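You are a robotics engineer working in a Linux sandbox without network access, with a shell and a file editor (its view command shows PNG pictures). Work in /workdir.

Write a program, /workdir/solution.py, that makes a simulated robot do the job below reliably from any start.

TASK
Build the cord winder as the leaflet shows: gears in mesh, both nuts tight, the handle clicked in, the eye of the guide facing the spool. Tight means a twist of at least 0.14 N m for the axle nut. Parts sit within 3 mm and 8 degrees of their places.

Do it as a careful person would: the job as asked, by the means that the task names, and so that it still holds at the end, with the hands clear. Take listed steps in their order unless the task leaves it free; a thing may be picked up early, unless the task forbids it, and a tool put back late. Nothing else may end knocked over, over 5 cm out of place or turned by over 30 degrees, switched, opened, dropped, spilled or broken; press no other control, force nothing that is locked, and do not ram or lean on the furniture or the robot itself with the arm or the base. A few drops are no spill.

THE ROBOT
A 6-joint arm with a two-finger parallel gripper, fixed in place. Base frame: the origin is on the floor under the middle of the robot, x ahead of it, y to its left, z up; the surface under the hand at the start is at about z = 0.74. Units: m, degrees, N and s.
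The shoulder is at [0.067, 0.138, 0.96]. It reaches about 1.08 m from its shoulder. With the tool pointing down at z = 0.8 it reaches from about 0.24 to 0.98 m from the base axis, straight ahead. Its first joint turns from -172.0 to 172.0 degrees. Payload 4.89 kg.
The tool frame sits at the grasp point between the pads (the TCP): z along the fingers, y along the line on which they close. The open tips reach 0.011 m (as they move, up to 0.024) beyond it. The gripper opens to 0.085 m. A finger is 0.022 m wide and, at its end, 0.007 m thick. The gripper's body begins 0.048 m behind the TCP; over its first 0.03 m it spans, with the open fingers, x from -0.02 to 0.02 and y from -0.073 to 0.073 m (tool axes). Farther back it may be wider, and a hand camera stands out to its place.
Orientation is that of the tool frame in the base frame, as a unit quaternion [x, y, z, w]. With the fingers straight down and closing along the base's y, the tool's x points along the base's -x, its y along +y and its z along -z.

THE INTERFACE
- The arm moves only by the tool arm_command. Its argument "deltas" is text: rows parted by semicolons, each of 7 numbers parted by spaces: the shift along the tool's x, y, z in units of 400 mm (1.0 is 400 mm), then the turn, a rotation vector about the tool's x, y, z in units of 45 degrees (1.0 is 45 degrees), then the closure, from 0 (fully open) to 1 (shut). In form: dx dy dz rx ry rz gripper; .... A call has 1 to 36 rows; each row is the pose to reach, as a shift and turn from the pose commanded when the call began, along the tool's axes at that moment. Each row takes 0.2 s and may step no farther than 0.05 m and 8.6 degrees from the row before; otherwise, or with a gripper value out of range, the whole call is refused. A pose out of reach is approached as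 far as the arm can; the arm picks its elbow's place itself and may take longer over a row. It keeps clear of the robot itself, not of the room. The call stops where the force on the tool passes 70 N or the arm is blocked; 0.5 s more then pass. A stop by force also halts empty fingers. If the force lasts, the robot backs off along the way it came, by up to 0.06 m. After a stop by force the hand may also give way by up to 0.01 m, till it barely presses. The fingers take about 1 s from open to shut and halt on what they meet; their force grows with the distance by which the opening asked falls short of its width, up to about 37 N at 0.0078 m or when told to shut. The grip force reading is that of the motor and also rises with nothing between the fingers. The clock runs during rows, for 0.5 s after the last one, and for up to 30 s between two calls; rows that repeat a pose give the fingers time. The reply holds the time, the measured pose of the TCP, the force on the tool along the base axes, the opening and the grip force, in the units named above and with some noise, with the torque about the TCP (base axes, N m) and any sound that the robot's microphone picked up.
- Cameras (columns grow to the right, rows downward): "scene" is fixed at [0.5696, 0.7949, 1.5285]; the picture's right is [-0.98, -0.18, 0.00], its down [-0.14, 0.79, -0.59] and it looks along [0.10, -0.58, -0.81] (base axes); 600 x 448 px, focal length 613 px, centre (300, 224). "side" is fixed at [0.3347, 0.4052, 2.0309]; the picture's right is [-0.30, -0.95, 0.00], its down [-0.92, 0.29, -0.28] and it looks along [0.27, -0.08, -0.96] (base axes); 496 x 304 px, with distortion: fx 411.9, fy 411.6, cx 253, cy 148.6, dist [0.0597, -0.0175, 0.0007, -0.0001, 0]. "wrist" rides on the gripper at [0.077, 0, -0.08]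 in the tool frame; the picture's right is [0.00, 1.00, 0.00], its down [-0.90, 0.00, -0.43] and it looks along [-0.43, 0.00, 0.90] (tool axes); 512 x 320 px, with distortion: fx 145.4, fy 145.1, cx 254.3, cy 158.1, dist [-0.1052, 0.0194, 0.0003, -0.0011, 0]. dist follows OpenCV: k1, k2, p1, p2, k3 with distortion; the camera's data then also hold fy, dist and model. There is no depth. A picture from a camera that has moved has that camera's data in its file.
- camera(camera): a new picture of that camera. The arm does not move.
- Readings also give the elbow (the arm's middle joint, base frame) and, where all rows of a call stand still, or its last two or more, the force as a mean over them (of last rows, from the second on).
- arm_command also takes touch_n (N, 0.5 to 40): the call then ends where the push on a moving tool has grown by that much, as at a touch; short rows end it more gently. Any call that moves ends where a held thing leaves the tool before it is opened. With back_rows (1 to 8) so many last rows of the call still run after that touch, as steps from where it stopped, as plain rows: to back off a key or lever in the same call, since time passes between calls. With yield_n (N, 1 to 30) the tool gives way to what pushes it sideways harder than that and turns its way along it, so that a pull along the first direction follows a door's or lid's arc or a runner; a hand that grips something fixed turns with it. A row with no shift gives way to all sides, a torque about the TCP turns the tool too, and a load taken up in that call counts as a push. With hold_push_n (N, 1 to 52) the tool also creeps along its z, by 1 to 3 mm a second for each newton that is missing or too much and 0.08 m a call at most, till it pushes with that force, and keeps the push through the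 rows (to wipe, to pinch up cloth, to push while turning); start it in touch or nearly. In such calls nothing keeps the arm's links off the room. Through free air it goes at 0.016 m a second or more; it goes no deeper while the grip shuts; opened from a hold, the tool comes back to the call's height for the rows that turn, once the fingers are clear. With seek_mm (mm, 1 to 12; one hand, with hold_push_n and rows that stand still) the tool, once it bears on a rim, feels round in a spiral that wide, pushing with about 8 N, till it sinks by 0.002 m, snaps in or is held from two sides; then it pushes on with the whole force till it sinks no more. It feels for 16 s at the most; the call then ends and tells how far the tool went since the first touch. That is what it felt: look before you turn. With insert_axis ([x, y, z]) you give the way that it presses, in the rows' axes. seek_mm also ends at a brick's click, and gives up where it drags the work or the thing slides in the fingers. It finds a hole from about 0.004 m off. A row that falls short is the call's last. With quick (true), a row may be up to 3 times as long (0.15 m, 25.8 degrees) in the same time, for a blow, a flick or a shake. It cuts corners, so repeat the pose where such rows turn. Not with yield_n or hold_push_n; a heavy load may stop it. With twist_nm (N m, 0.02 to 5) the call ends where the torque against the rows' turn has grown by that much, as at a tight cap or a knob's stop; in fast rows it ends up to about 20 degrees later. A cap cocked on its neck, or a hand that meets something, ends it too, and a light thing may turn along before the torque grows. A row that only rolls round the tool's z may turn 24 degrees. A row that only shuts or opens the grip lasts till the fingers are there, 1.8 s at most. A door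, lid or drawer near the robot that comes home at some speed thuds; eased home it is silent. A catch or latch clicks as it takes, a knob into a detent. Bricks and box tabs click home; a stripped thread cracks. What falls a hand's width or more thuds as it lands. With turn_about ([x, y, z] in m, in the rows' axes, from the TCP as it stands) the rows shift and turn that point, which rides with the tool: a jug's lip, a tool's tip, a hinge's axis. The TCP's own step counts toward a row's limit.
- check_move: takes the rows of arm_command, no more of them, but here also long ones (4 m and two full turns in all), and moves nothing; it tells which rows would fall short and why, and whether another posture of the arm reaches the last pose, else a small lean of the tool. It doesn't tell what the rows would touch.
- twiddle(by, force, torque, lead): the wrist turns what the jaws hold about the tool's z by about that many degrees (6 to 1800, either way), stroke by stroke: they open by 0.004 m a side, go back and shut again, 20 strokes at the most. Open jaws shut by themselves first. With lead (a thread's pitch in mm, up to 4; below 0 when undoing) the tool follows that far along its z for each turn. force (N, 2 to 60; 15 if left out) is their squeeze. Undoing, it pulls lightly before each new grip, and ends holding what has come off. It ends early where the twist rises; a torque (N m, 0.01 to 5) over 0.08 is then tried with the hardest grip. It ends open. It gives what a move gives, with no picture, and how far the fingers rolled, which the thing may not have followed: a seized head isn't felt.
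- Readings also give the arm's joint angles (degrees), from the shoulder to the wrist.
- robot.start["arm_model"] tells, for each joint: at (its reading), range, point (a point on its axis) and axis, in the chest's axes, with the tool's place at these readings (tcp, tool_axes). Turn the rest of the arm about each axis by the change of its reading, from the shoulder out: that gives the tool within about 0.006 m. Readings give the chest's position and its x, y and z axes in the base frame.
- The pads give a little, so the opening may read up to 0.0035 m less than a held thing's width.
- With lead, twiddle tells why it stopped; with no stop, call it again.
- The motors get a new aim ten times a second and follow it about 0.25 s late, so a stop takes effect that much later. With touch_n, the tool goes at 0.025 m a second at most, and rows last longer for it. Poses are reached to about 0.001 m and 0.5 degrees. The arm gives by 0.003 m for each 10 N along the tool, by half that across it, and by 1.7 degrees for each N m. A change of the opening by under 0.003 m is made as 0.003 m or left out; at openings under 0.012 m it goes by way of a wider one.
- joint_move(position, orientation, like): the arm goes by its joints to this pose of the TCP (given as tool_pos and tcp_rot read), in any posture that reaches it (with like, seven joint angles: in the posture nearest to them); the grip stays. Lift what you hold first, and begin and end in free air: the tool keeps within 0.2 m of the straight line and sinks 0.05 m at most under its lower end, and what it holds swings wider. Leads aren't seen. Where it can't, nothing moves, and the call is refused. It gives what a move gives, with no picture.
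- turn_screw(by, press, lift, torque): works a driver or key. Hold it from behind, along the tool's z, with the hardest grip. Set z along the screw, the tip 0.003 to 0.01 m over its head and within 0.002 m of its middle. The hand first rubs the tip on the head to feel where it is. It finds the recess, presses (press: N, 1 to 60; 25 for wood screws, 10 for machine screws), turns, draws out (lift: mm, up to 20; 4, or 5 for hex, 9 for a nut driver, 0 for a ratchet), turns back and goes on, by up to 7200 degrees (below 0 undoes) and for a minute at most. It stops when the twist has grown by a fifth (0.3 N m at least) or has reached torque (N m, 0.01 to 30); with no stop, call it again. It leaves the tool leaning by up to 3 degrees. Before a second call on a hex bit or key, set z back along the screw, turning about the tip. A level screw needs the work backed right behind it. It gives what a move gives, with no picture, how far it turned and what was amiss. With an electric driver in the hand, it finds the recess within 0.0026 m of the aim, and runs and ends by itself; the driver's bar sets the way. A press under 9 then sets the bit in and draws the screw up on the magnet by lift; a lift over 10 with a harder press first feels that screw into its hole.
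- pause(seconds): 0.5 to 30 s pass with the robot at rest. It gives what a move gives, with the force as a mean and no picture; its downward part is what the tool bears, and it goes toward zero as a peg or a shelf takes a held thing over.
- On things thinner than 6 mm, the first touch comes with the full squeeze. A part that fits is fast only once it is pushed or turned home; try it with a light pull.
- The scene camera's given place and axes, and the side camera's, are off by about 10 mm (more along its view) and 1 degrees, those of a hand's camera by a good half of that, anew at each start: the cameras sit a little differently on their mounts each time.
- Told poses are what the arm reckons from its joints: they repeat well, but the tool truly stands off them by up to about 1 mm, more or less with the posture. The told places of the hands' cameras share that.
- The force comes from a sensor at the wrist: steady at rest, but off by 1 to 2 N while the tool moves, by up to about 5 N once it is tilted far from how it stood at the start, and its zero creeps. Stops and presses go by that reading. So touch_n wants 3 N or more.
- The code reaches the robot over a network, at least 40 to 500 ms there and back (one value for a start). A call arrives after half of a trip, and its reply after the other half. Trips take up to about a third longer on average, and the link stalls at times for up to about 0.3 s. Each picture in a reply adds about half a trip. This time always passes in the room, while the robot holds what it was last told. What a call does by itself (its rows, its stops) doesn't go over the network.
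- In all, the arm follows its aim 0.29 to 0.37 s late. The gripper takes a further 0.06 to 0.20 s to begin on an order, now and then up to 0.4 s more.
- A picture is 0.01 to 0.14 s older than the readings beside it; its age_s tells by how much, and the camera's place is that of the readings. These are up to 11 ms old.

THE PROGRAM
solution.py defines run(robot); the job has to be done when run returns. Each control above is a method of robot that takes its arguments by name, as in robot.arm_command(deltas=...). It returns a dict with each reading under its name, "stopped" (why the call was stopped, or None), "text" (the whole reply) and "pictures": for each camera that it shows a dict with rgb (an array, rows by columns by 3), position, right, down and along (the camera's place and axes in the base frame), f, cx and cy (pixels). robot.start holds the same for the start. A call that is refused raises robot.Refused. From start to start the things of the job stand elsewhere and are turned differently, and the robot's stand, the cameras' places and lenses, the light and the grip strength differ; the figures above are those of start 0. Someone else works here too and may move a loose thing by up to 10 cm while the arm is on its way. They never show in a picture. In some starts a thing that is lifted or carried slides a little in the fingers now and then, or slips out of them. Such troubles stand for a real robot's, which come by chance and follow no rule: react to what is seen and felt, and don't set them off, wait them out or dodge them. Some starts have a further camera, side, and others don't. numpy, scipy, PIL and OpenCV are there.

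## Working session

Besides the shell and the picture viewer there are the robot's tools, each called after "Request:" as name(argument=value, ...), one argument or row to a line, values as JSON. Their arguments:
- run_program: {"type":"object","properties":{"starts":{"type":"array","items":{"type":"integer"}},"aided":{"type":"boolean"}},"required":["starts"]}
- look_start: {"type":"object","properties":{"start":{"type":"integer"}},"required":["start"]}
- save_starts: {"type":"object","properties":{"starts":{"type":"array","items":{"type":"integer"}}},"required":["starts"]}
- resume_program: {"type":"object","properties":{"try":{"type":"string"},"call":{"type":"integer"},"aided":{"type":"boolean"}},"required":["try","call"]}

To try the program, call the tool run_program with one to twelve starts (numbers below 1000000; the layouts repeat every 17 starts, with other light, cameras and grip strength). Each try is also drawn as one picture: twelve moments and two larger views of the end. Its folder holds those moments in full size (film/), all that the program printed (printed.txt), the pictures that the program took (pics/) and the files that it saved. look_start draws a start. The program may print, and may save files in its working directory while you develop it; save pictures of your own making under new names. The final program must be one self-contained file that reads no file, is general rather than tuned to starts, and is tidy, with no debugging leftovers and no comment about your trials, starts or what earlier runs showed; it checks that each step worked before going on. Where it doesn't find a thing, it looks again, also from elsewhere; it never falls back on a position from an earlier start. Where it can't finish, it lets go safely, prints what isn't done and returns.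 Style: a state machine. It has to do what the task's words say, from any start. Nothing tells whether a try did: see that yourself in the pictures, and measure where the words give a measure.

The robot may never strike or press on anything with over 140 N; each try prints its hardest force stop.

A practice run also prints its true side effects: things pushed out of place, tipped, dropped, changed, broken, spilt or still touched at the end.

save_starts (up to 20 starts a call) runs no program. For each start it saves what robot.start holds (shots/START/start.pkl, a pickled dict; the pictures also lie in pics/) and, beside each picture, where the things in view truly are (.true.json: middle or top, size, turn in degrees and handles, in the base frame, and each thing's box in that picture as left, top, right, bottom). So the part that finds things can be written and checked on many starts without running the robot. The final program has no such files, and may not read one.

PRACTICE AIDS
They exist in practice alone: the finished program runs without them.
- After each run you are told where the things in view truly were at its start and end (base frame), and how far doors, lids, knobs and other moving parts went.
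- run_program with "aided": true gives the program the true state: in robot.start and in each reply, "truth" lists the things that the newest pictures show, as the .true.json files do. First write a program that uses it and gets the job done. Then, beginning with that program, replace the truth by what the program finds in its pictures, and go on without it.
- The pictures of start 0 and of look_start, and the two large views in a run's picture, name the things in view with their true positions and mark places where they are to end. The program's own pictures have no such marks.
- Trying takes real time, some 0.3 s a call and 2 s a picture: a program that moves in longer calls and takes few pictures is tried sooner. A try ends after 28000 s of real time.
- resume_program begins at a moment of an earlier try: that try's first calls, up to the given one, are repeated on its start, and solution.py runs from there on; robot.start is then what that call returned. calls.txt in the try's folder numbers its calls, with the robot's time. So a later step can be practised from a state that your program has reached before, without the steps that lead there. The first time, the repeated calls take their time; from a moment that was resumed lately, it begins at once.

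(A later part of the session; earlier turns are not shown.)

Request:
run_program(
  starts=[97,98,99,100,101,102,103,104,105,106,107,108],
  aided=false,
)

```text
start 97: the program ran to its end; ended at 919 s after 386 calls; force stops 0; side effects: none; picture: runs/016_start97/film.png
truly, at the start (base frame, m): large gear middle [0.776, 0.487, 0.763], turned -126.0 degrees; small gear middle [0.81, 0.157, 0.78], turned 135.0 degrees; cord spool middle [0.829, -0.065, 0.773], turned -8.0 degrees; cord guide middle [0.777, -0.07, 0.781], turned 0.0 degrees; axle nut middle [0.636, 0.436, 0.752], turned -170.0 degrees; axle nut middle [0.72, -0.042, 0.755], turned 61.0 degrees; crank handle middle [0.825, 0.27, 0.757], turned -146.0 degrees
truly, at the end (base frame, m): large gear middle [0.697, 0.248, 0.779], turned -90.0 degrees; small gear middle [0.697, 0.171, 0.796], turned 150.0 degrees; cord spool middle [0.698, 0.171, 0.799], turned 7.0 degrees; cord guide middle [0.697, 0.107, 0.797], turned 90.0 degrees; axle nut middle [0.697, 0.248, 0.8], turned 160.0 degrees; axle nut middle [0.697, 0.171, 0.834], turned 75.0 degrees; crank handle middle [0.697, 0.281, 0.791], turned 150.0 degrees; winder base middle [0.697, 0.2, 0.794], turned -90.0 degrees; winder board middle [0.737, 0.2, 0.751], turned -90.0 degrees; winder leaflet middle [0.995, 0.279, 0.873], turned -91.0 degrees; folded yellow t-shirt middle [0.793, -0.267, 0.771], turned -89.0 degrees; folded yellow t-shirt middle [0.804, -0.274, 0.75], turned -91.0 degrees
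truly, parts that move: brown carton right top flap turns from 90 (shut) to 0 (open) degrees: -0 at the start, -0 to -0 on the way, -0 at the end
The large gear is in place.
The small gear is in place.
The spool is in place.
The nut on the short axle is in place.
The nut on the long axle slipped out of the fingers.
The nut on the long axle slipped out of the fingers.
The nut on the long axle is in place.
The handle is in place.
The guide is in place.
The cord winder is built.

start 98: the program ran to its end; ended at 837 s after 338 calls; force stops 0; side effects: none; picture: runs/016_start98/film.png
truly, at the start (base frame, m): large gear middle [0.784, 0.512, 0.763], turned 102.0 degrees; small gear middle [0.658, 0.083, 0.78], turned 95.0 degrees; cord spool middle [0.683, -0.011, 0.773], turned -161.0 degrees; cord guide middle [0.777, -0.02, 0.781], turned 0.0 degrees; axle nut middle [0.77, 0.419, 0.755], turned 8.0 degrees; axle nut middle [0.789, 0.15, 0.755], turned -180.0 degrees; crank handle middle [0.689, 0.448, 0.757], turned 153.0 degrees; winder base middle [0.697, 0.25, 0.794], turned -90.0 degrees; winder board middle [0.737, 0.25, 0.751], turned -90.0 degrees; folded yellow t-shirt middle [0.793, -0.217, 0.771], turned -89.0 degrees
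truly, at the end (base frame, m): large gear middle [0.697, 0.298, 0.779], turned -90.0 degrees; small gear middle [0.697, 0.221, 0.796], turned 120.0 degrees; cord spool middle [0.697, 0.222, 0.799], turned -131.0 degrees; cord guide middle [0.697, 0.158, 0.797], turned 90.0 degrees; axle nut middle [0.697, 0.298, 0.8], turned 10.0 degrees; axle nut middle [0.697, 0.221, 0.834], turned -160.0 degrees; crank handle middle [0.698, 0.331, 0.791], turned 146.0 degrees; winder base middle [0.697, 0.25, 0.794], turned -90.0 degrees; winder board middle [0.737, 0.25, 0.751], turned -90.0 degrees; winder leaflet middle [0.99, 0.284, 0.873], turned -92.0 degrees; folded yellow t-shirt middle [0.793, -0.217, 0.771], turned -89.0 degrees; folded yellow t-shirt middle [0.804, -0.224, 0.75], turned -91.0 degrees
The large gear is in place.
The small gear is in place.
The spool is in place.
The nut on the short axle is in place.
The nut on the long axle is in place.
The handle is in place.
The guide is in place.
The cord winder is built.

start 99: the program ran to its end; ended at 904 s after 380 calls; force stops 0; side effects: none; picture: runs/016_start99/film.png
truly, at the start (base frame, m): large gear middle [0.843, 0.395, 0.763], turned 99.0 degrees; small gear middle [0.68, 0.006, 0.778], turned -111.0 degrees; cord spool middle [0.792, 0.025, 0.773], turned -23.0 degrees; cord guide middle [0.827, -0.07, 0.781], turned 0.0 degrees; axle nut middle [0.857, 0.288, 0.755], turned 74.0 degrees; axle nut middle [0.759, -0.114, 0.753], turned -60.0 degrees; crank handle middle [0.727, 0.475, 0.774], turned -90.0 degrees; winder base middle [0.747, 0.2, 0.794], turned -90.0 degrees; winder board middle [0.787, 0.2, 0.751], turned -90.0 degrees
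truly, at the end (base frame, m): large gear middle [0.748, 0.248, 0.779], turned -90.0 degrees; small gear middle [0.747, 0.171, 0.796], turned -120.0 degrees; cord spool middle [0.747, 0.171, 0.799], turned -8.0 degrees; cord guide middle [0.747, 0.108, 0.797], turned 90.0 degrees; axle nut middle [0.747, 0.248, 0.8], turned 74.0 degrees; axle nut middle [0.747, 0.171, 0.834], turned -111.0 degrees; crank handle middle [0.748, 0.281, 0.791], turned -30.0 degrees; winder base middle [0.747, 0.2, 0.794], turned -90.0 degrees; winder board middle [0.787, 0.2, 0.751], turned -90.0 degrees; winder leaflet middle [1.048, 0.17, 0.873], turned -86.0 degrees; folded yellow t-shirt middle [0.843, -0.267, 0.771], turned -89.0 degrees; folded yellow t-shirt middle [0.854, -0.274, 0.75], turned -91.0 degrees
truly, parts that move: brown carton right top flap turns from 90 (shut) to 0 (open) degrees: -0 at the start, -0 to -0 on the way, -0 at the end; brown carton right wall turns from 90 (shut) to 0 (open) degrees: 2 at the start, 2 to 2 on the way, 2 at the end
The large gear is in place.
The small gear is in place.
The spool is in place.
The nut on the short axle is in place.
The nut on the long axle is in place.
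The handle is in place.
The guide is in place.
The cord winder is built.

start 100: the program ran to its end; ended at 972 s after 383 calls; force stops 0; side effects: none; picture: runs/016_start100/film.png
truly, at the start (base frame, m): large gear middle [0.691, 0.471, 0.763], turned 70.0 degrees; small gear middle [0.73, 0.302, 0.78], turned -11.0 degrees; cord spool middle [0.69, 0.122, 0.773], turned -83.0 degrees; cord guide middle [0.677, -0.02, 0.781], turned 0.0 degrees; axle nut middle [0.679, 0.214, 0.755], turned 129.0 degrees; axle nut middle [0.606, -0.064, 0.753], turned 68.0 degrees; crank handle middle [0.574, 0.467, 0.757], turned -143.0 degrees; winder base middle [0.597, 0.25, 0.794], turned -90.0 degrees; winder board middle [0.637, 0.25, 0.751], turned -90.0 degrees
truly, at the end (base frame, m): large gear middle [0.597, 0.298, 0.779], turned -89.0 degrees; small gear middle [0.597, 0.221, 0.796], turned -29.0 degrees; cord spool middle [0.598, 0.222, 0.799], turned -68.0 degrees; cord guide middle [0.597, 0.158, 0.797], turned 90.0 degrees; axle nut middle [0.597, 0.221, 0.834], turned 156.0 degrees; axle nut middle [0.597, 0.298, 0.8], turned 174.0 degrees; crank handle middle [0.596, 0.331, 0.791], turned 60.0 degrees; winder base middle [0.597, 0.25, 0.794], turned -90.0 degrees; winder board middle [0.637, 0.25, 0.751], turned -90.0 degrees; winder leaflet middle [0.893, 0.162, 0.873], turned -95.0 degrees; folded yellow t-shirt middle [0.693, -0.217, 0.771], turned -89.0 degrees; folded yellow t-shirt middle [0.704, -0.224, 0.75], turned -91.0 degrees
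truly, parts that move: brown carton right top flap turns from 90 (shut) to 0 (open) degrees: -0 at the start, -0 to -0 on the way, -0 at the end
The large gear is in place.
The small gear is in place.
The spool is in place.
The nut on the short axle is in place.
The nut on the long axle is in place.
The handle is in place.
The guide is in place.
The cord winder is built.

start 101: the program ran to its end; ended at 1339 s after 510 calls; force stops 0; side effects: none; picture: runs/016_start101/film.png
truly, at the start (base frame, m): large gear middle [0.734, 0.411, 0.763], turned -2.0 degrees; small gear middle [0.772, 0.06, 0.78], turned -46.0 degrees; cord spool middle [0.745, 0.253, 0.773], turned -150.0 degrees; cord guide middle [0.727, -0.07, 0.781], turned 0.0 degrees; axle nut middle [0.736, 0.517, 0.752], turned -78.0 degrees; axle nut middle [0.655, 0.005, 0.755], turned 80.0 degrees; crank handle middle [0.592, 0.552, 0.748], turned -93.0 degrees; winder base middle [0.647, 0.2, 0.794], turned -90.0 degrees; winder board middle [0.687, 0.2, 0.751], turned -90.0 degrees
truly, at the end (base frame, m): large gear middle [0.647, 0.248, 0.779], turned -87.0 degrees; small gear middle [0.647, 0.172, 0.796], turned -36.0 degrees; cord spool middle [0.647, 0.172, 0.799], turned -165.0 degrees; cord guide middle [0.648, 0.108, 0.797], turned 90.0 degrees; axle nut middle [0.647, 0.171, 0.834], turned 168.0 degrees; axle nut middle [0.647, 0.248, 0.8], turned 112.0 degrees; crank handle middle [0.645, 0.281, 0.791], turned -28.0 degrees; winder base middle [0.647, 0.2, 0.794], turned -90.0 degrees; winder board middle [0.687, 0.2, 0.751], turned -90.0 degrees; winder leaflet middle [0.962, 0.235, 0.873], turned -89.0 degrees; folded yellow t-shirt middle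 [0.743, -0.267, 0.771], turned -89.0 degrees; folded yellow t-shirt middle [0.754, -0.274, 0.75], turned -91.0 degrees
truly, parts that move: brown carton back top flap turns from 90 (shut) to 0 (open) degrees: 0 at the start, 0 to 0 on the way, 0 at the end; brown carton right wall turns from 90 (shut) to 0 (open) degrees: 2 at the start, 2 to 2 on the way, 2 at the end; brown carton back wall turns from 90 (shut) to 0 (open) degrees: 178 at the start, 178 to 178 on the way, 178 at the end; brown carton right top flap turns from 90 (shut) to 0 (open) degrees: -0 at the start, -0 to -0 on the way, -0 at the end; brown carton back bottom flap turns from 90 (shut) to 0 (open) degrees: 0 at the start, 0 to 0 on the way, 0 at the end; brown carton right bottom flap turns from 90 (shut) to 0 (open) degrees: -0 at the start, -0 to -0 on the way, -0 at the end
The large gear is in place.
The small gear is in place.
The spool is in place.
The nut on the short axle is in place.
The nut on the long axle slipped out of the fingers.
The nut on the long axle slipped out of the fingers.
The nut on the long axle does not catch the thread, and is turned over.
The nut on the long axle is in place.
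The handle is in place.
The guide is in place.
The cord winder is built.

start 102: the program ran to its end; ended at 1389 s after 546 calls; force stops 0; side effects: none; picture: runs/016_start102/film.png
truly, at the start (base frame, m): large gear middle [0.738, 0.507, 0.763], turned 1.0 degrees; small gear middle [0.756, 0.281, 0.78], turned 14.0 degrees; cord spool middle [0.756, 0.205, 0.773], turned 84.0 degrees; cord guide middle [0.727, -0.02, 0.781], turned 0.0 degrees; axle nut middle [0.735, 0.355, 0.755], turned 134.0 degrees; axle nut middle [0.701, 0.087, 0.755], turned 119.0 degrees; crank handle middle [0.71, 0.398, 0.757], turned -142.0 degrees; winder base middle [0.647, 0.25, 0.794], turned -90.0 degrees; winder board middle [0.687, 0.25, 0.751], turned -90.0 degrees
truly, at the end (base frame, m): large gear middle [0.647, 0.298, 0.779], turned -90.0 degrees; small gear middle [0.647, 0.221, 0.796], turned 5.0 degrees; cord spool middle [0.647, 0.222, 0.799], turned 92.0 degrees; cord guide middle [0.647, 0.158, 0.797], turned 90.0 degrees; axle nut middle [0.647, 0.298, 0.8], turned 164.0 degrees; axle nut middle [0.647, 0.221, 0.834], turned 134.0 degrees; crank handle middle [0.647, 0.331, 0.791], turned 48.0 degrees; winder base middle [0.647, 0.25, 0.794], turned -90.0 degrees; winder board middle [0.687, 0.25, 0.751], turned -90.0 degrees; winder leaflet middle [0.956, 0.307, 0.873], turned -103.0 degrees; folded yellow t-shirt middle [0.743, -0.217, 0.771], turned -89.0 degrees; folded yellow t-shirt middle [0.754, -0.224, 0.75], turned -91.0 degrees
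truly, parts that move: brown carton right top flap turns from 90 (shut) to 0 (open) degrees: -0 at the start, -0 to -0 on the way, -0 at the end
The large gear is in place.
The small gear is in place.
The spool is in place.
The nut on the short axle is in place.
The nut on the long axle slipped out of the fingers.
The nut on the long axle is in place.
The handle is in place.
The guide slipped out of the fingers.
The guide slipped out of the fingers.
The guide slipped out of the fingers.
The guide is in place.
The cord winder is built.

start 103: the program ran to its end; ended at 850 s after 342 calls; force stops 0; side effects: none; picture: runs/016_start103/film.png
truly, at the start (base frame, m): large gear middle [0.783, 0.507, 0.763], turned -75.0 degrees; small gear middle [0.813, 0.252, 0.78], turned -106.0 degrees; cord spool middle [0.737, 0.11, 0.773], turned 60.0 degrees; cord guide middle [0.777, 0.03, 0.781], turned 0.0 degrees; axle nut middle [0.635, 0.523, 0.752], turned -163.0 degrees; axle nut middle [0.65, -0.02, 0.751], turned -86.0 degrees; crank handle middle [0.596, 0.592, 0.749], turned -12.0 degrees
truly, at the end (base frame, m): large gear middle [0.697, 0.348, 0.779], turned -91.0 degrees; small gear middle [0.697, 0.272, 0.796], turned -90.0 degrees; cord spool middle [0.698, 0.272, 0.799], turned 74.0 degrees; cord guide middle [0.697, 0.208, 0.797], turned 91.0 degrees; axle nut middle [0.697, 0.348, 0.8], turned -148.0 degrees; axle nut middle [0.697, 0.271, 0.834], turned 26.0 degrees; crank handle middle [0.698, 0.381, 0.791], turned 27.0 degrees; winder base middle [0.697, 0.3, 0.794], turned -90.0 degrees; winder board middle [0.737, 0.3, 0.751], turned -90.0 degrees; winder leaflet middle [0.985, 0.193, 0.873], turned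 -90.0 degrees; folded yellow t-shirt middle [0.793, -0.167, 0.771], turned -89.0 degrees; folded yellow t-shirt middle [0.804, -0.174, 0.75], turned -91.0 degrees
truly, parts that move: brown carton right wall turns from 90 (shut) to 0 (open) degrees: 2 at the start, 2 to 2 on the way, 2 at the end; brown carton right top flap turns from 90 (shut) to 0 (open) degrees: -0 at the start, -0 to -0 on the way, -0 at the end; brown carton right bottom flap turns from 90 (shut) to 0 (open) degrees: -0 at the start, -0 to -0 on the way, -0 at the end; brown carton back wall turns from 90 (shut) to 0 (open) degrees: 178 at the start, 178 to 178 on the way, 178 at the end; brown carton back top flap turns from 90 (shut) to 0 (open) degrees: 0 at the start, 0 to 0 on the way, 0 at the end
The large gear is in place.
The small gear is in place.
The spool is in place.
The nut on the short axle is in place.
The nut on the long axle is in place.
The handle is in place.
The guide is in place.
The cord winder is built.

start 104: the program ran to its end; ended at 906 s after 342 calls; force stops 0; side effects: none; picture: runs/016_start104/film.png
truly, at the start (base frame, m): large gear middle [0.782, 0.466, 0.763], turned 84.0 degrees; small gear middle [0.647, 0.043, 0.78], turned -4.0 degrees; cord spool middle [0.811, 0.094, 0.773], turned 101.0 degrees; cord guide middle [0.777, -0.07, 0.781], turned 0.0 degrees; axle nut middle [0.667, 0.375, 0.755], turned -90.0 degrees; axle nut middle [0.829, -0.063, 0.755], turned 149.0 degrees; crank handle middle [0.65, 0.427, 0.757], turned 171.0 degrees; folded yellow t-shirt middle [0.793, -0.267, 0.771], turned -89.0 degrees; folded yellow t-shirt middle [0.804, -0.274, 0.75], turned -91.0 degrees
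truly, at the end (base frame, m): large gear middle [0.697, 0.248, 0.779], turned -90.0 degrees; small gear middle [0.698, 0.171, 0.796], turned 1.0 degrees; cord spool middle [0.697, 0.172, 0.799], turned 101.0 degrees; cord guide middle [0.697, 0.108, 0.797], turned 90.0 degrees; axle nut middle [0.697, 0.248, 0.8], turned -82.0 degrees; axle nut middle [0.697, 0.171, 0.834], turned 168.0 degrees; crank handle middle [0.698, 0.281, 0.791], turned 116.0 degrees; winder base middle [0.697, 0.2, 0.794], turned -90.0 degrees; winder board middle [0.737, 0.2, 0.751], turned -90.0 degrees; winder leaflet middle [0.999, 0.184, 0.873], turned -86.0 degrees; folded yellow t-shirt middle [0.793, -0.267, 0.771], turned -89.0 degrees; folded yellow t-shirt middle [0.804, -0.274, 0.75], turned -91.0 degrees
truly, parts that move: brown carton right top flap turns from 90 (shut) to 0 (open) degrees: -0 at the start, -0 to -0 on the way, -0 at the end
The large gear is in place.
The small gear is in place.
The spool is in place.
The nut on the short axle is in place.
The nut on the long axle is in place.
The handle is in place.
The guide is in place.
The cord winder is built.

start 105: the program ran to its end; ended at 888 s after 337 calls; force stops 0; side effects: none; picture: runs/016_start105/film.png
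truly, at the start (base frame, m): large gear middle [0.778, 0.555, 0.763], turned 10.0 degrees; small gear middle [0.654, 0.13, 0.78], turned -153.0 degrees; cord spool middle [0.794, 0.257, 0.773], turned -164.0 degrees; cord guide middle [0.777, 0.03, 0.781], turned 0.0 degrees; axle nut middle [0.82, 0.366, 0.755], turned 59.0 degrees; axle nut middle [0.704, 0.013, 0.755], turned -56.0 degrees; crank handle middle [0.611, 0.583, 0.749], turned 165.0 degrees; folded yellow t-shirt middle [0.793, -0.167, 0.771], turned -89.0 degrees; folded yellow t-shirt middle [0.804, -0.174, 0.75], turned -91.0 degrees
truly, at the end (base frame, m): large gear middle [0.698, 0.348, 0.779], turned -90.0 degrees; small gear middle [0.697, 0.271, 0.796], turned -150.0 degrees; cord spool middle [0.698, 0.271, 0.799], turned -164.0 degrees; cord guide middle [0.697, 0.208, 0.797], turned 90.0 degrees; axle nut middle [0.697, 0.271, 0.834], turned 62.0 degrees; axle nut middle [0.697, 0.348, 0.8], turned -26.0 degrees; crank handle middle [0.698, 0.381, 0.791], turned -101.0 degrees; winder base middle [0.697, 0.3, 0.794], turned -90.0 degrees; winder board middle [0.737, 0.3, 0.751], turned -90.0 degrees; winder leaflet middle [1.002, 0.318, 0.873], turned -96.0 degrees; folded yellow t-shirt middle [0.793, -0.167, 0.771], turned -89.0 degrees; folded yellow t-shirt middle [0.804, -0.174, 0.75], turned -91.0 degrees
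truly, parts that move: brown carton right bottom flap turns from 90 (shut) to 0 (open) degrees: -0 at the start, -0 to -0 on the way, -0 at the end; brown carton back wall turns from 90 (shut) to 0 (open) degrees: 178 at the start, 178 to 178 on the way, 178 at the end; brown carton back top flap turns from 90 (shut) to 0 (open) degrees: 0 at the start, 0 to 0 on the way, 0 at the end; brown carton right top flap turns from 90 (shut) to 0 (open) degrees: -0 at the start, -0 to -0 on the way, -0 at the end; brown carton right wall turns from 90 (shut) to 0 (open) degrees: 2 at the start, 2 to 2 on the way, 2 at the end
The large gear is in place.
The small gear is in place.
The spool is in place.
The nut on the short axle is in place.
The nut on the long axle is in place.
The handle is in place.
The guide is in place.
The cord winder is built.

start 106: the program ran to its end; ended at 1044 s after 423 calls; force stops 0; side effects: none; picture: runs/016_start106/film.png
truly, at the start (base frame, m): large gear middle [0.717, 0.405, 0.763], turned -60.0 degrees; small gear middle [0.604, -0.001, 0.78], turned -47.0 degrees; cord spool middle [0.756, 0.009, 0.773], turned -109.0 degrees; cord guide middle [0.727, -0.07, 0.781], turned 0.0 degrees; axle nut middle [0.762, 0.127, 0.755], turned -112.0 degrees; axle nut middle [0.728, -0.115, 0.753], turned 81.0 degrees; crank handle middle [0.825, 0.306, 0.748], turned -165.0 degrees; winder base middle [0.647, 0.2, 0.794], turned -90.0 degrees; winder board middle [0.687, 0.2, 0.751], turned -90.0 degrees
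truly, at the end (base frame, m): large gear middle [0.647, 0.248, 0.779], turned -90.0 degrees; small gear middle [0.647, 0.171, 0.796], turned -30.0 degrees; cord spool middle [0.646, 0.171, 0.799], turned -94.0 degrees; cord guide middle [0.647, 0.108, 0.797], turned 90.0 degrees; axle nut middle [0.647, 0.248, 0.8], turned -97.0 degrees; axle nut middle [0.647, 0.171, 0.834], turned -176.0 degrees; crank handle middle [0.647, 0.281, 0.791], turned 59.0 degrees; winder base middle [0.647, 0.2, 0.794], turned -90.0 degrees; winder board middle [0.687, 0.2, 0.751], turned -90.0 degrees; winder leaflet middle [0.936, 0.292, 0.873], turned -94.0 degrees; folded yellow t-shirt middle [0.743, -0.267, 0.771], turned -89.0 degrees; folded yellow t-shirt middle [0.754, -0.274, 0.75], turned -91.0 degrees
truly, parts that move: brown carton right top flap turns from 90 (shut) to 0 (open) degrees: -0 at the start, -0 to -0 on the way, -0 at the end
The large gear is in place.
The small gear is in place.
The spool is in place.
The nut on the short axle is in place.
The nut on the long axle is in place.
The handle is in place.
The guide is in place.
The cord winder is built.

start 107: the program ran to its end; ended at 1223 s after 508 calls; force stops 0; side effects: none; picture: runs/016_start107/film.png
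truly, at the start (base frame, m): large gear middle [0.817, 0.355, 0.763], turned -60.0 degrees; small gear middle [0.844, 0.003, 0.78], turned -90.0 degrees; cord spool middle [0.852, 0.096, 0.773], turned -53.0 degrees; cord guide middle [0.827, -0.12, 0.781], turned 0.0 degrees; axle nut middle [0.867, 0.181, 0.755], turned -79.0 degrees; axle nut middle [0.725, -0.149, 0.755], turned 46.0 degrees; crank handle middle [0.685, 0.526, 0.749], turned 98.0 degrees; winder base middle [0.747, 0.15, 0.794], turned -90.0 degrees; winder board middle [0.787, 0.15, 0.751], turned -90.0 degrees
truly, at the end (base frame, m): large gear middle [0.747, 0.198, 0.779], turned -88.0 degrees; small gear middle [0.748, 0.121, 0.796], turned -90.0 degrees; cord spool middle [0.748, 0.121, 0.799], turned -53.0 degrees; cord guide middle [0.748, 0.058, 0.797], turned 90.0 degrees; axle nut middle [0.747, 0.198, 0.8], turned -74.0 degrees; axle nut middle [0.747, 0.121, 0.834], turned 75.0 degrees; crank handle middle [0.746, 0.231, 0.791], turned 20.0 degrees; winder base middle [0.747, 0.15, 0.794], turned -90.0 degrees; winder board middle [0.787, 0.15, 0.751], turned -90.0 degrees; winder leaflet middle [1.047, 0.224, 0.873], turned -98.0 degrees; folded yellow t-shirt middle [0.843, -0.317, 0.771], turned -89.0 degrees; folded yellow t-shirt middle [0.854, -0.324, 0.75], turned -91.0 degrees
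truly, parts that move: brown carton right top flap turns from 90 (shut) to 0 (open) degrees: -0 at the start, -0 to -0 on the way, -0 at the end; brown carton right wall turns from 90 (shut) to 0 (open) degrees: 2 at the start, 2 to 2 on the way, 2 at the end; brown carton right bottom flap turns from 90 (shut) to 0 (open) degrees: -0 at the start, -0 to -0 on the way, -0 at the end; brown carton back top flap turns from 90 (shut) to 0 (open) degrees: 0 at the start, 0 to 0 on the way, 0 at the end; brown carton back wall turns from 90 (shut) to 0 (open) degrees: 178 at the start, 178 to 178 on the way, 178 at the end; brown carton back bottom flap turns from 90 (shut) to 0 (open) degrees: 0 at the start, 0 to 0 on the way, 0 at the end
The large gear is in place.
The small gear is in place.
The spool is in place.
The nut on the short axle is in place.
The nut on the long axle is in place.
The handle is in place.
The guide slipped out of the fingers.
The guide slipped out of the fingers.
The guide is in place.
The cord winder is built.

start 108: the program ran to its end; ended at 999 s after 387 calls; force stops 0; side effects: none; picture: runs/016_start108/film.png
truly, at the start (base frame, m): large gear middle [0.733, 0.607, 0.763], turned -149.0 degrees; small gear middle [0.657, 0.113, 0.78], turned -143.0 degrees; cord spool middle [0.747, 0.164, 0.773], turned -160.0 degrees; cord guide middle [0.727, 0.03, 0.781], turned 0.0 degrees; axle nut middle [0.772, 0.293, 0.755], turned -16.0 degrees; axle nut middle [0.77, 0.078, 0.755], turned 131.0 degrees; crank handle middle [0.719, 0.324, 0.757], turned -178.0 degrees
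truly, at the end (base frame, m): large gear middle [0.647, 0.348, 0.779], turned -89.0 degrees; small gear middle [0.647, 0.272, 0.796], turned -120.0 degrees; cord spool middle [0.647, 0.272, 0.799], turned -146.0 degrees; cord guide middle [0.647, 0.208, 0.797], turned 90.0 degrees; axle nut middle [0.647, 0.271, 0.834], turned 14.0 degrees; axle nut middle [0.647, 0.348, 0.8], turned 149.0 degrees; crank handle middle [0.647, 0.381, 0.791], turned 146.0 degrees; winder base middle [0.647, 0.3, 0.794], turned -90.0 degrees; winder board middle [0.687, 0.3, 0.751], turned -90.0 degrees; winder leaflet middle [0.953, 0.389, 0.873], turned -89.0 degrees; folded yellow t-shirt middle [0.743, -0.167, 0.771], turned -89.0 degrees; folded yellow t-shirt middle [0.754, -0.174, 0.75], turned -91.0 degrees
truly, parts that move: brown carton right top flap turns from 90 (shut) to 0 (open) degrees: -0 at the start, -0 to -0 on the way, -0 at the end; brown carton right wall turns from 90 (shut) to 0 (open) degrees: 2 at the start, 2 to 2 on the way, 2 at the end; brown carton back top flap turns from 90 (shut) to 0 (open) degrees: 0 at the start, 0 to 0 on the way, 0 at the end
The large gear is in place.
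The small gear is in place.
The spool is in place.
The nut on the short axle is in place.
The nut on the long axle is in place.
The handle is in place.
The guide is in place.
The cord winder is built.
```

```bash
cd /workdir; python - <<'E'
import glob,cv2,numpy as np
for s,n in ((102,36),(107,36)):
    P=sorted(glob.glob(f'runs/016_start{s}/pics/*_wrist.png'))[-n:]
    T=[]
    for p in P:
        im=cv2.resize(cv2.imread(p)[20:290,70:440],(262,190),interpolation=cv2.INTER_AREA); cv2.putText(im,p.split('/')[-1][:3],(3,14),0,.5,(255,255,255),1); T.append(im)
    cv2.imwrite(f'dev/slips{s}.png',np.vstack([np.hstack(T[i:i+6]) for i in range(0,n,6)]))
    L=[l.split()[-1] for l in open(f'runs/016_start{s}/calls.txt')]; k=max(i for i,l in enumerate(L) if l=='twiddle')
    print(s,''.join({'camera':'C','pause':'','arm_command':'.'}[l] for l in L[k+1:]))
E
cmp solution.py runs/016_start102/solution.py && echo same file; grep -n -i "open(\|pickle\|truth\|debug\|trial\b\|start [0-9]" solution.py
```

```text
102 ........C..C...C.C..C....C...C.......C.C...............C.C..C....C.....C.C..C.C..C..C..C..C..C...C.C..C....C........C.C..C....C.....C.C.C.C...C....C.....C.C.C.C..C.C.C...C...C..C....C.......C.C..C....C...C..C.......C.C......
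107 .........C...C...C.C..C....C........C.C...C.C..C....C...C..C.......C.C...............C.C..C....C.....C..C..C..C..C..C.C..C....C.....C.C..C.C..C.C.C.C..C.C.C..C.C..C....C..C......C.C......
same file
642:    trials.sort(key=lambda trial: -trial[0])
```

View /workdir/dev/slips102.png

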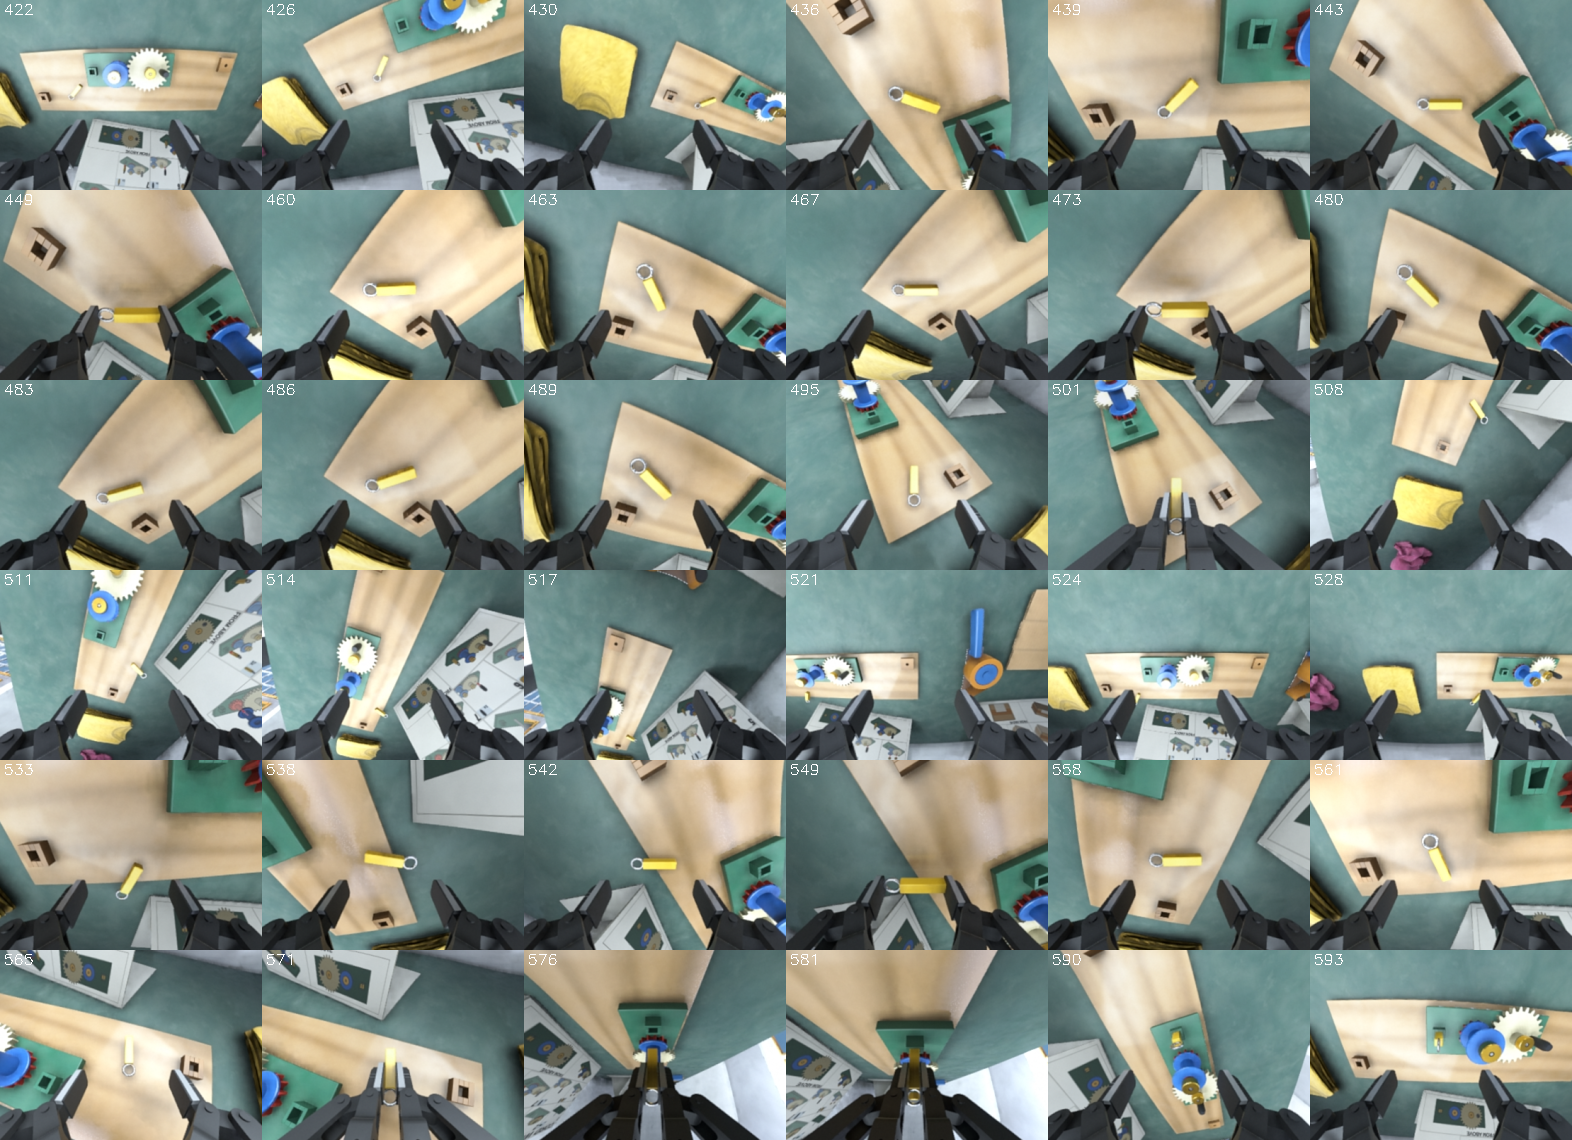

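View /workdir/dev/slips107.png

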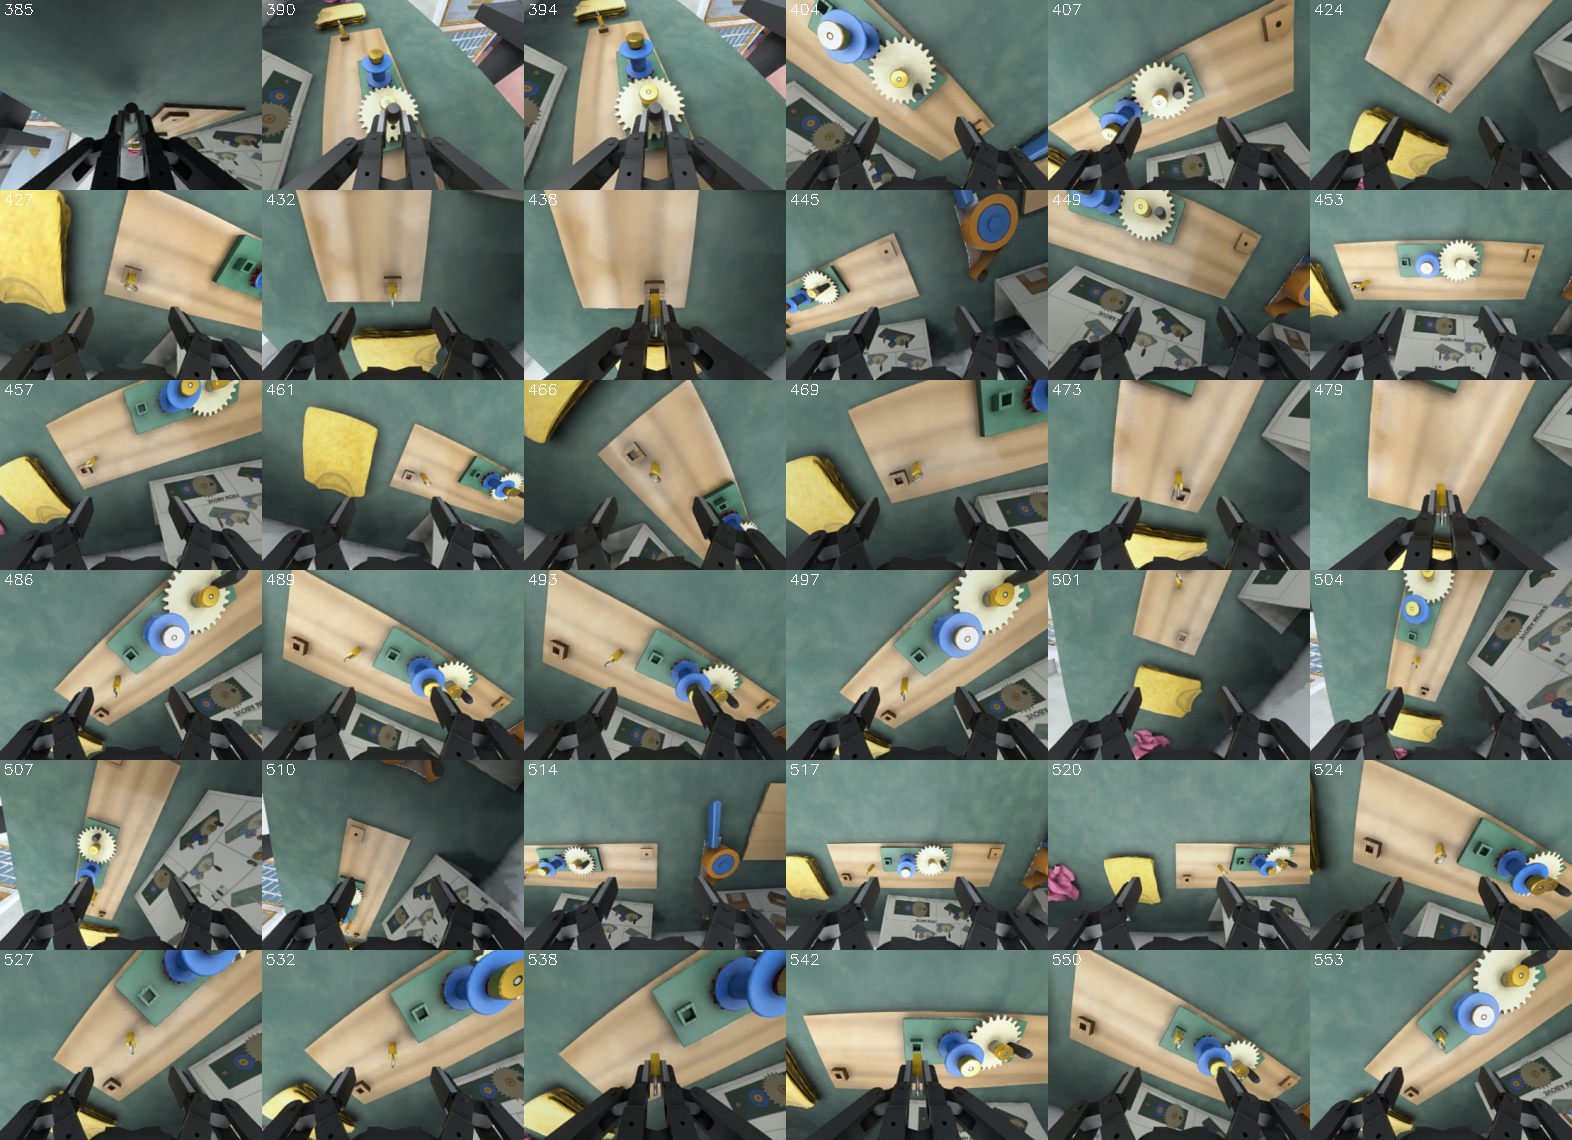

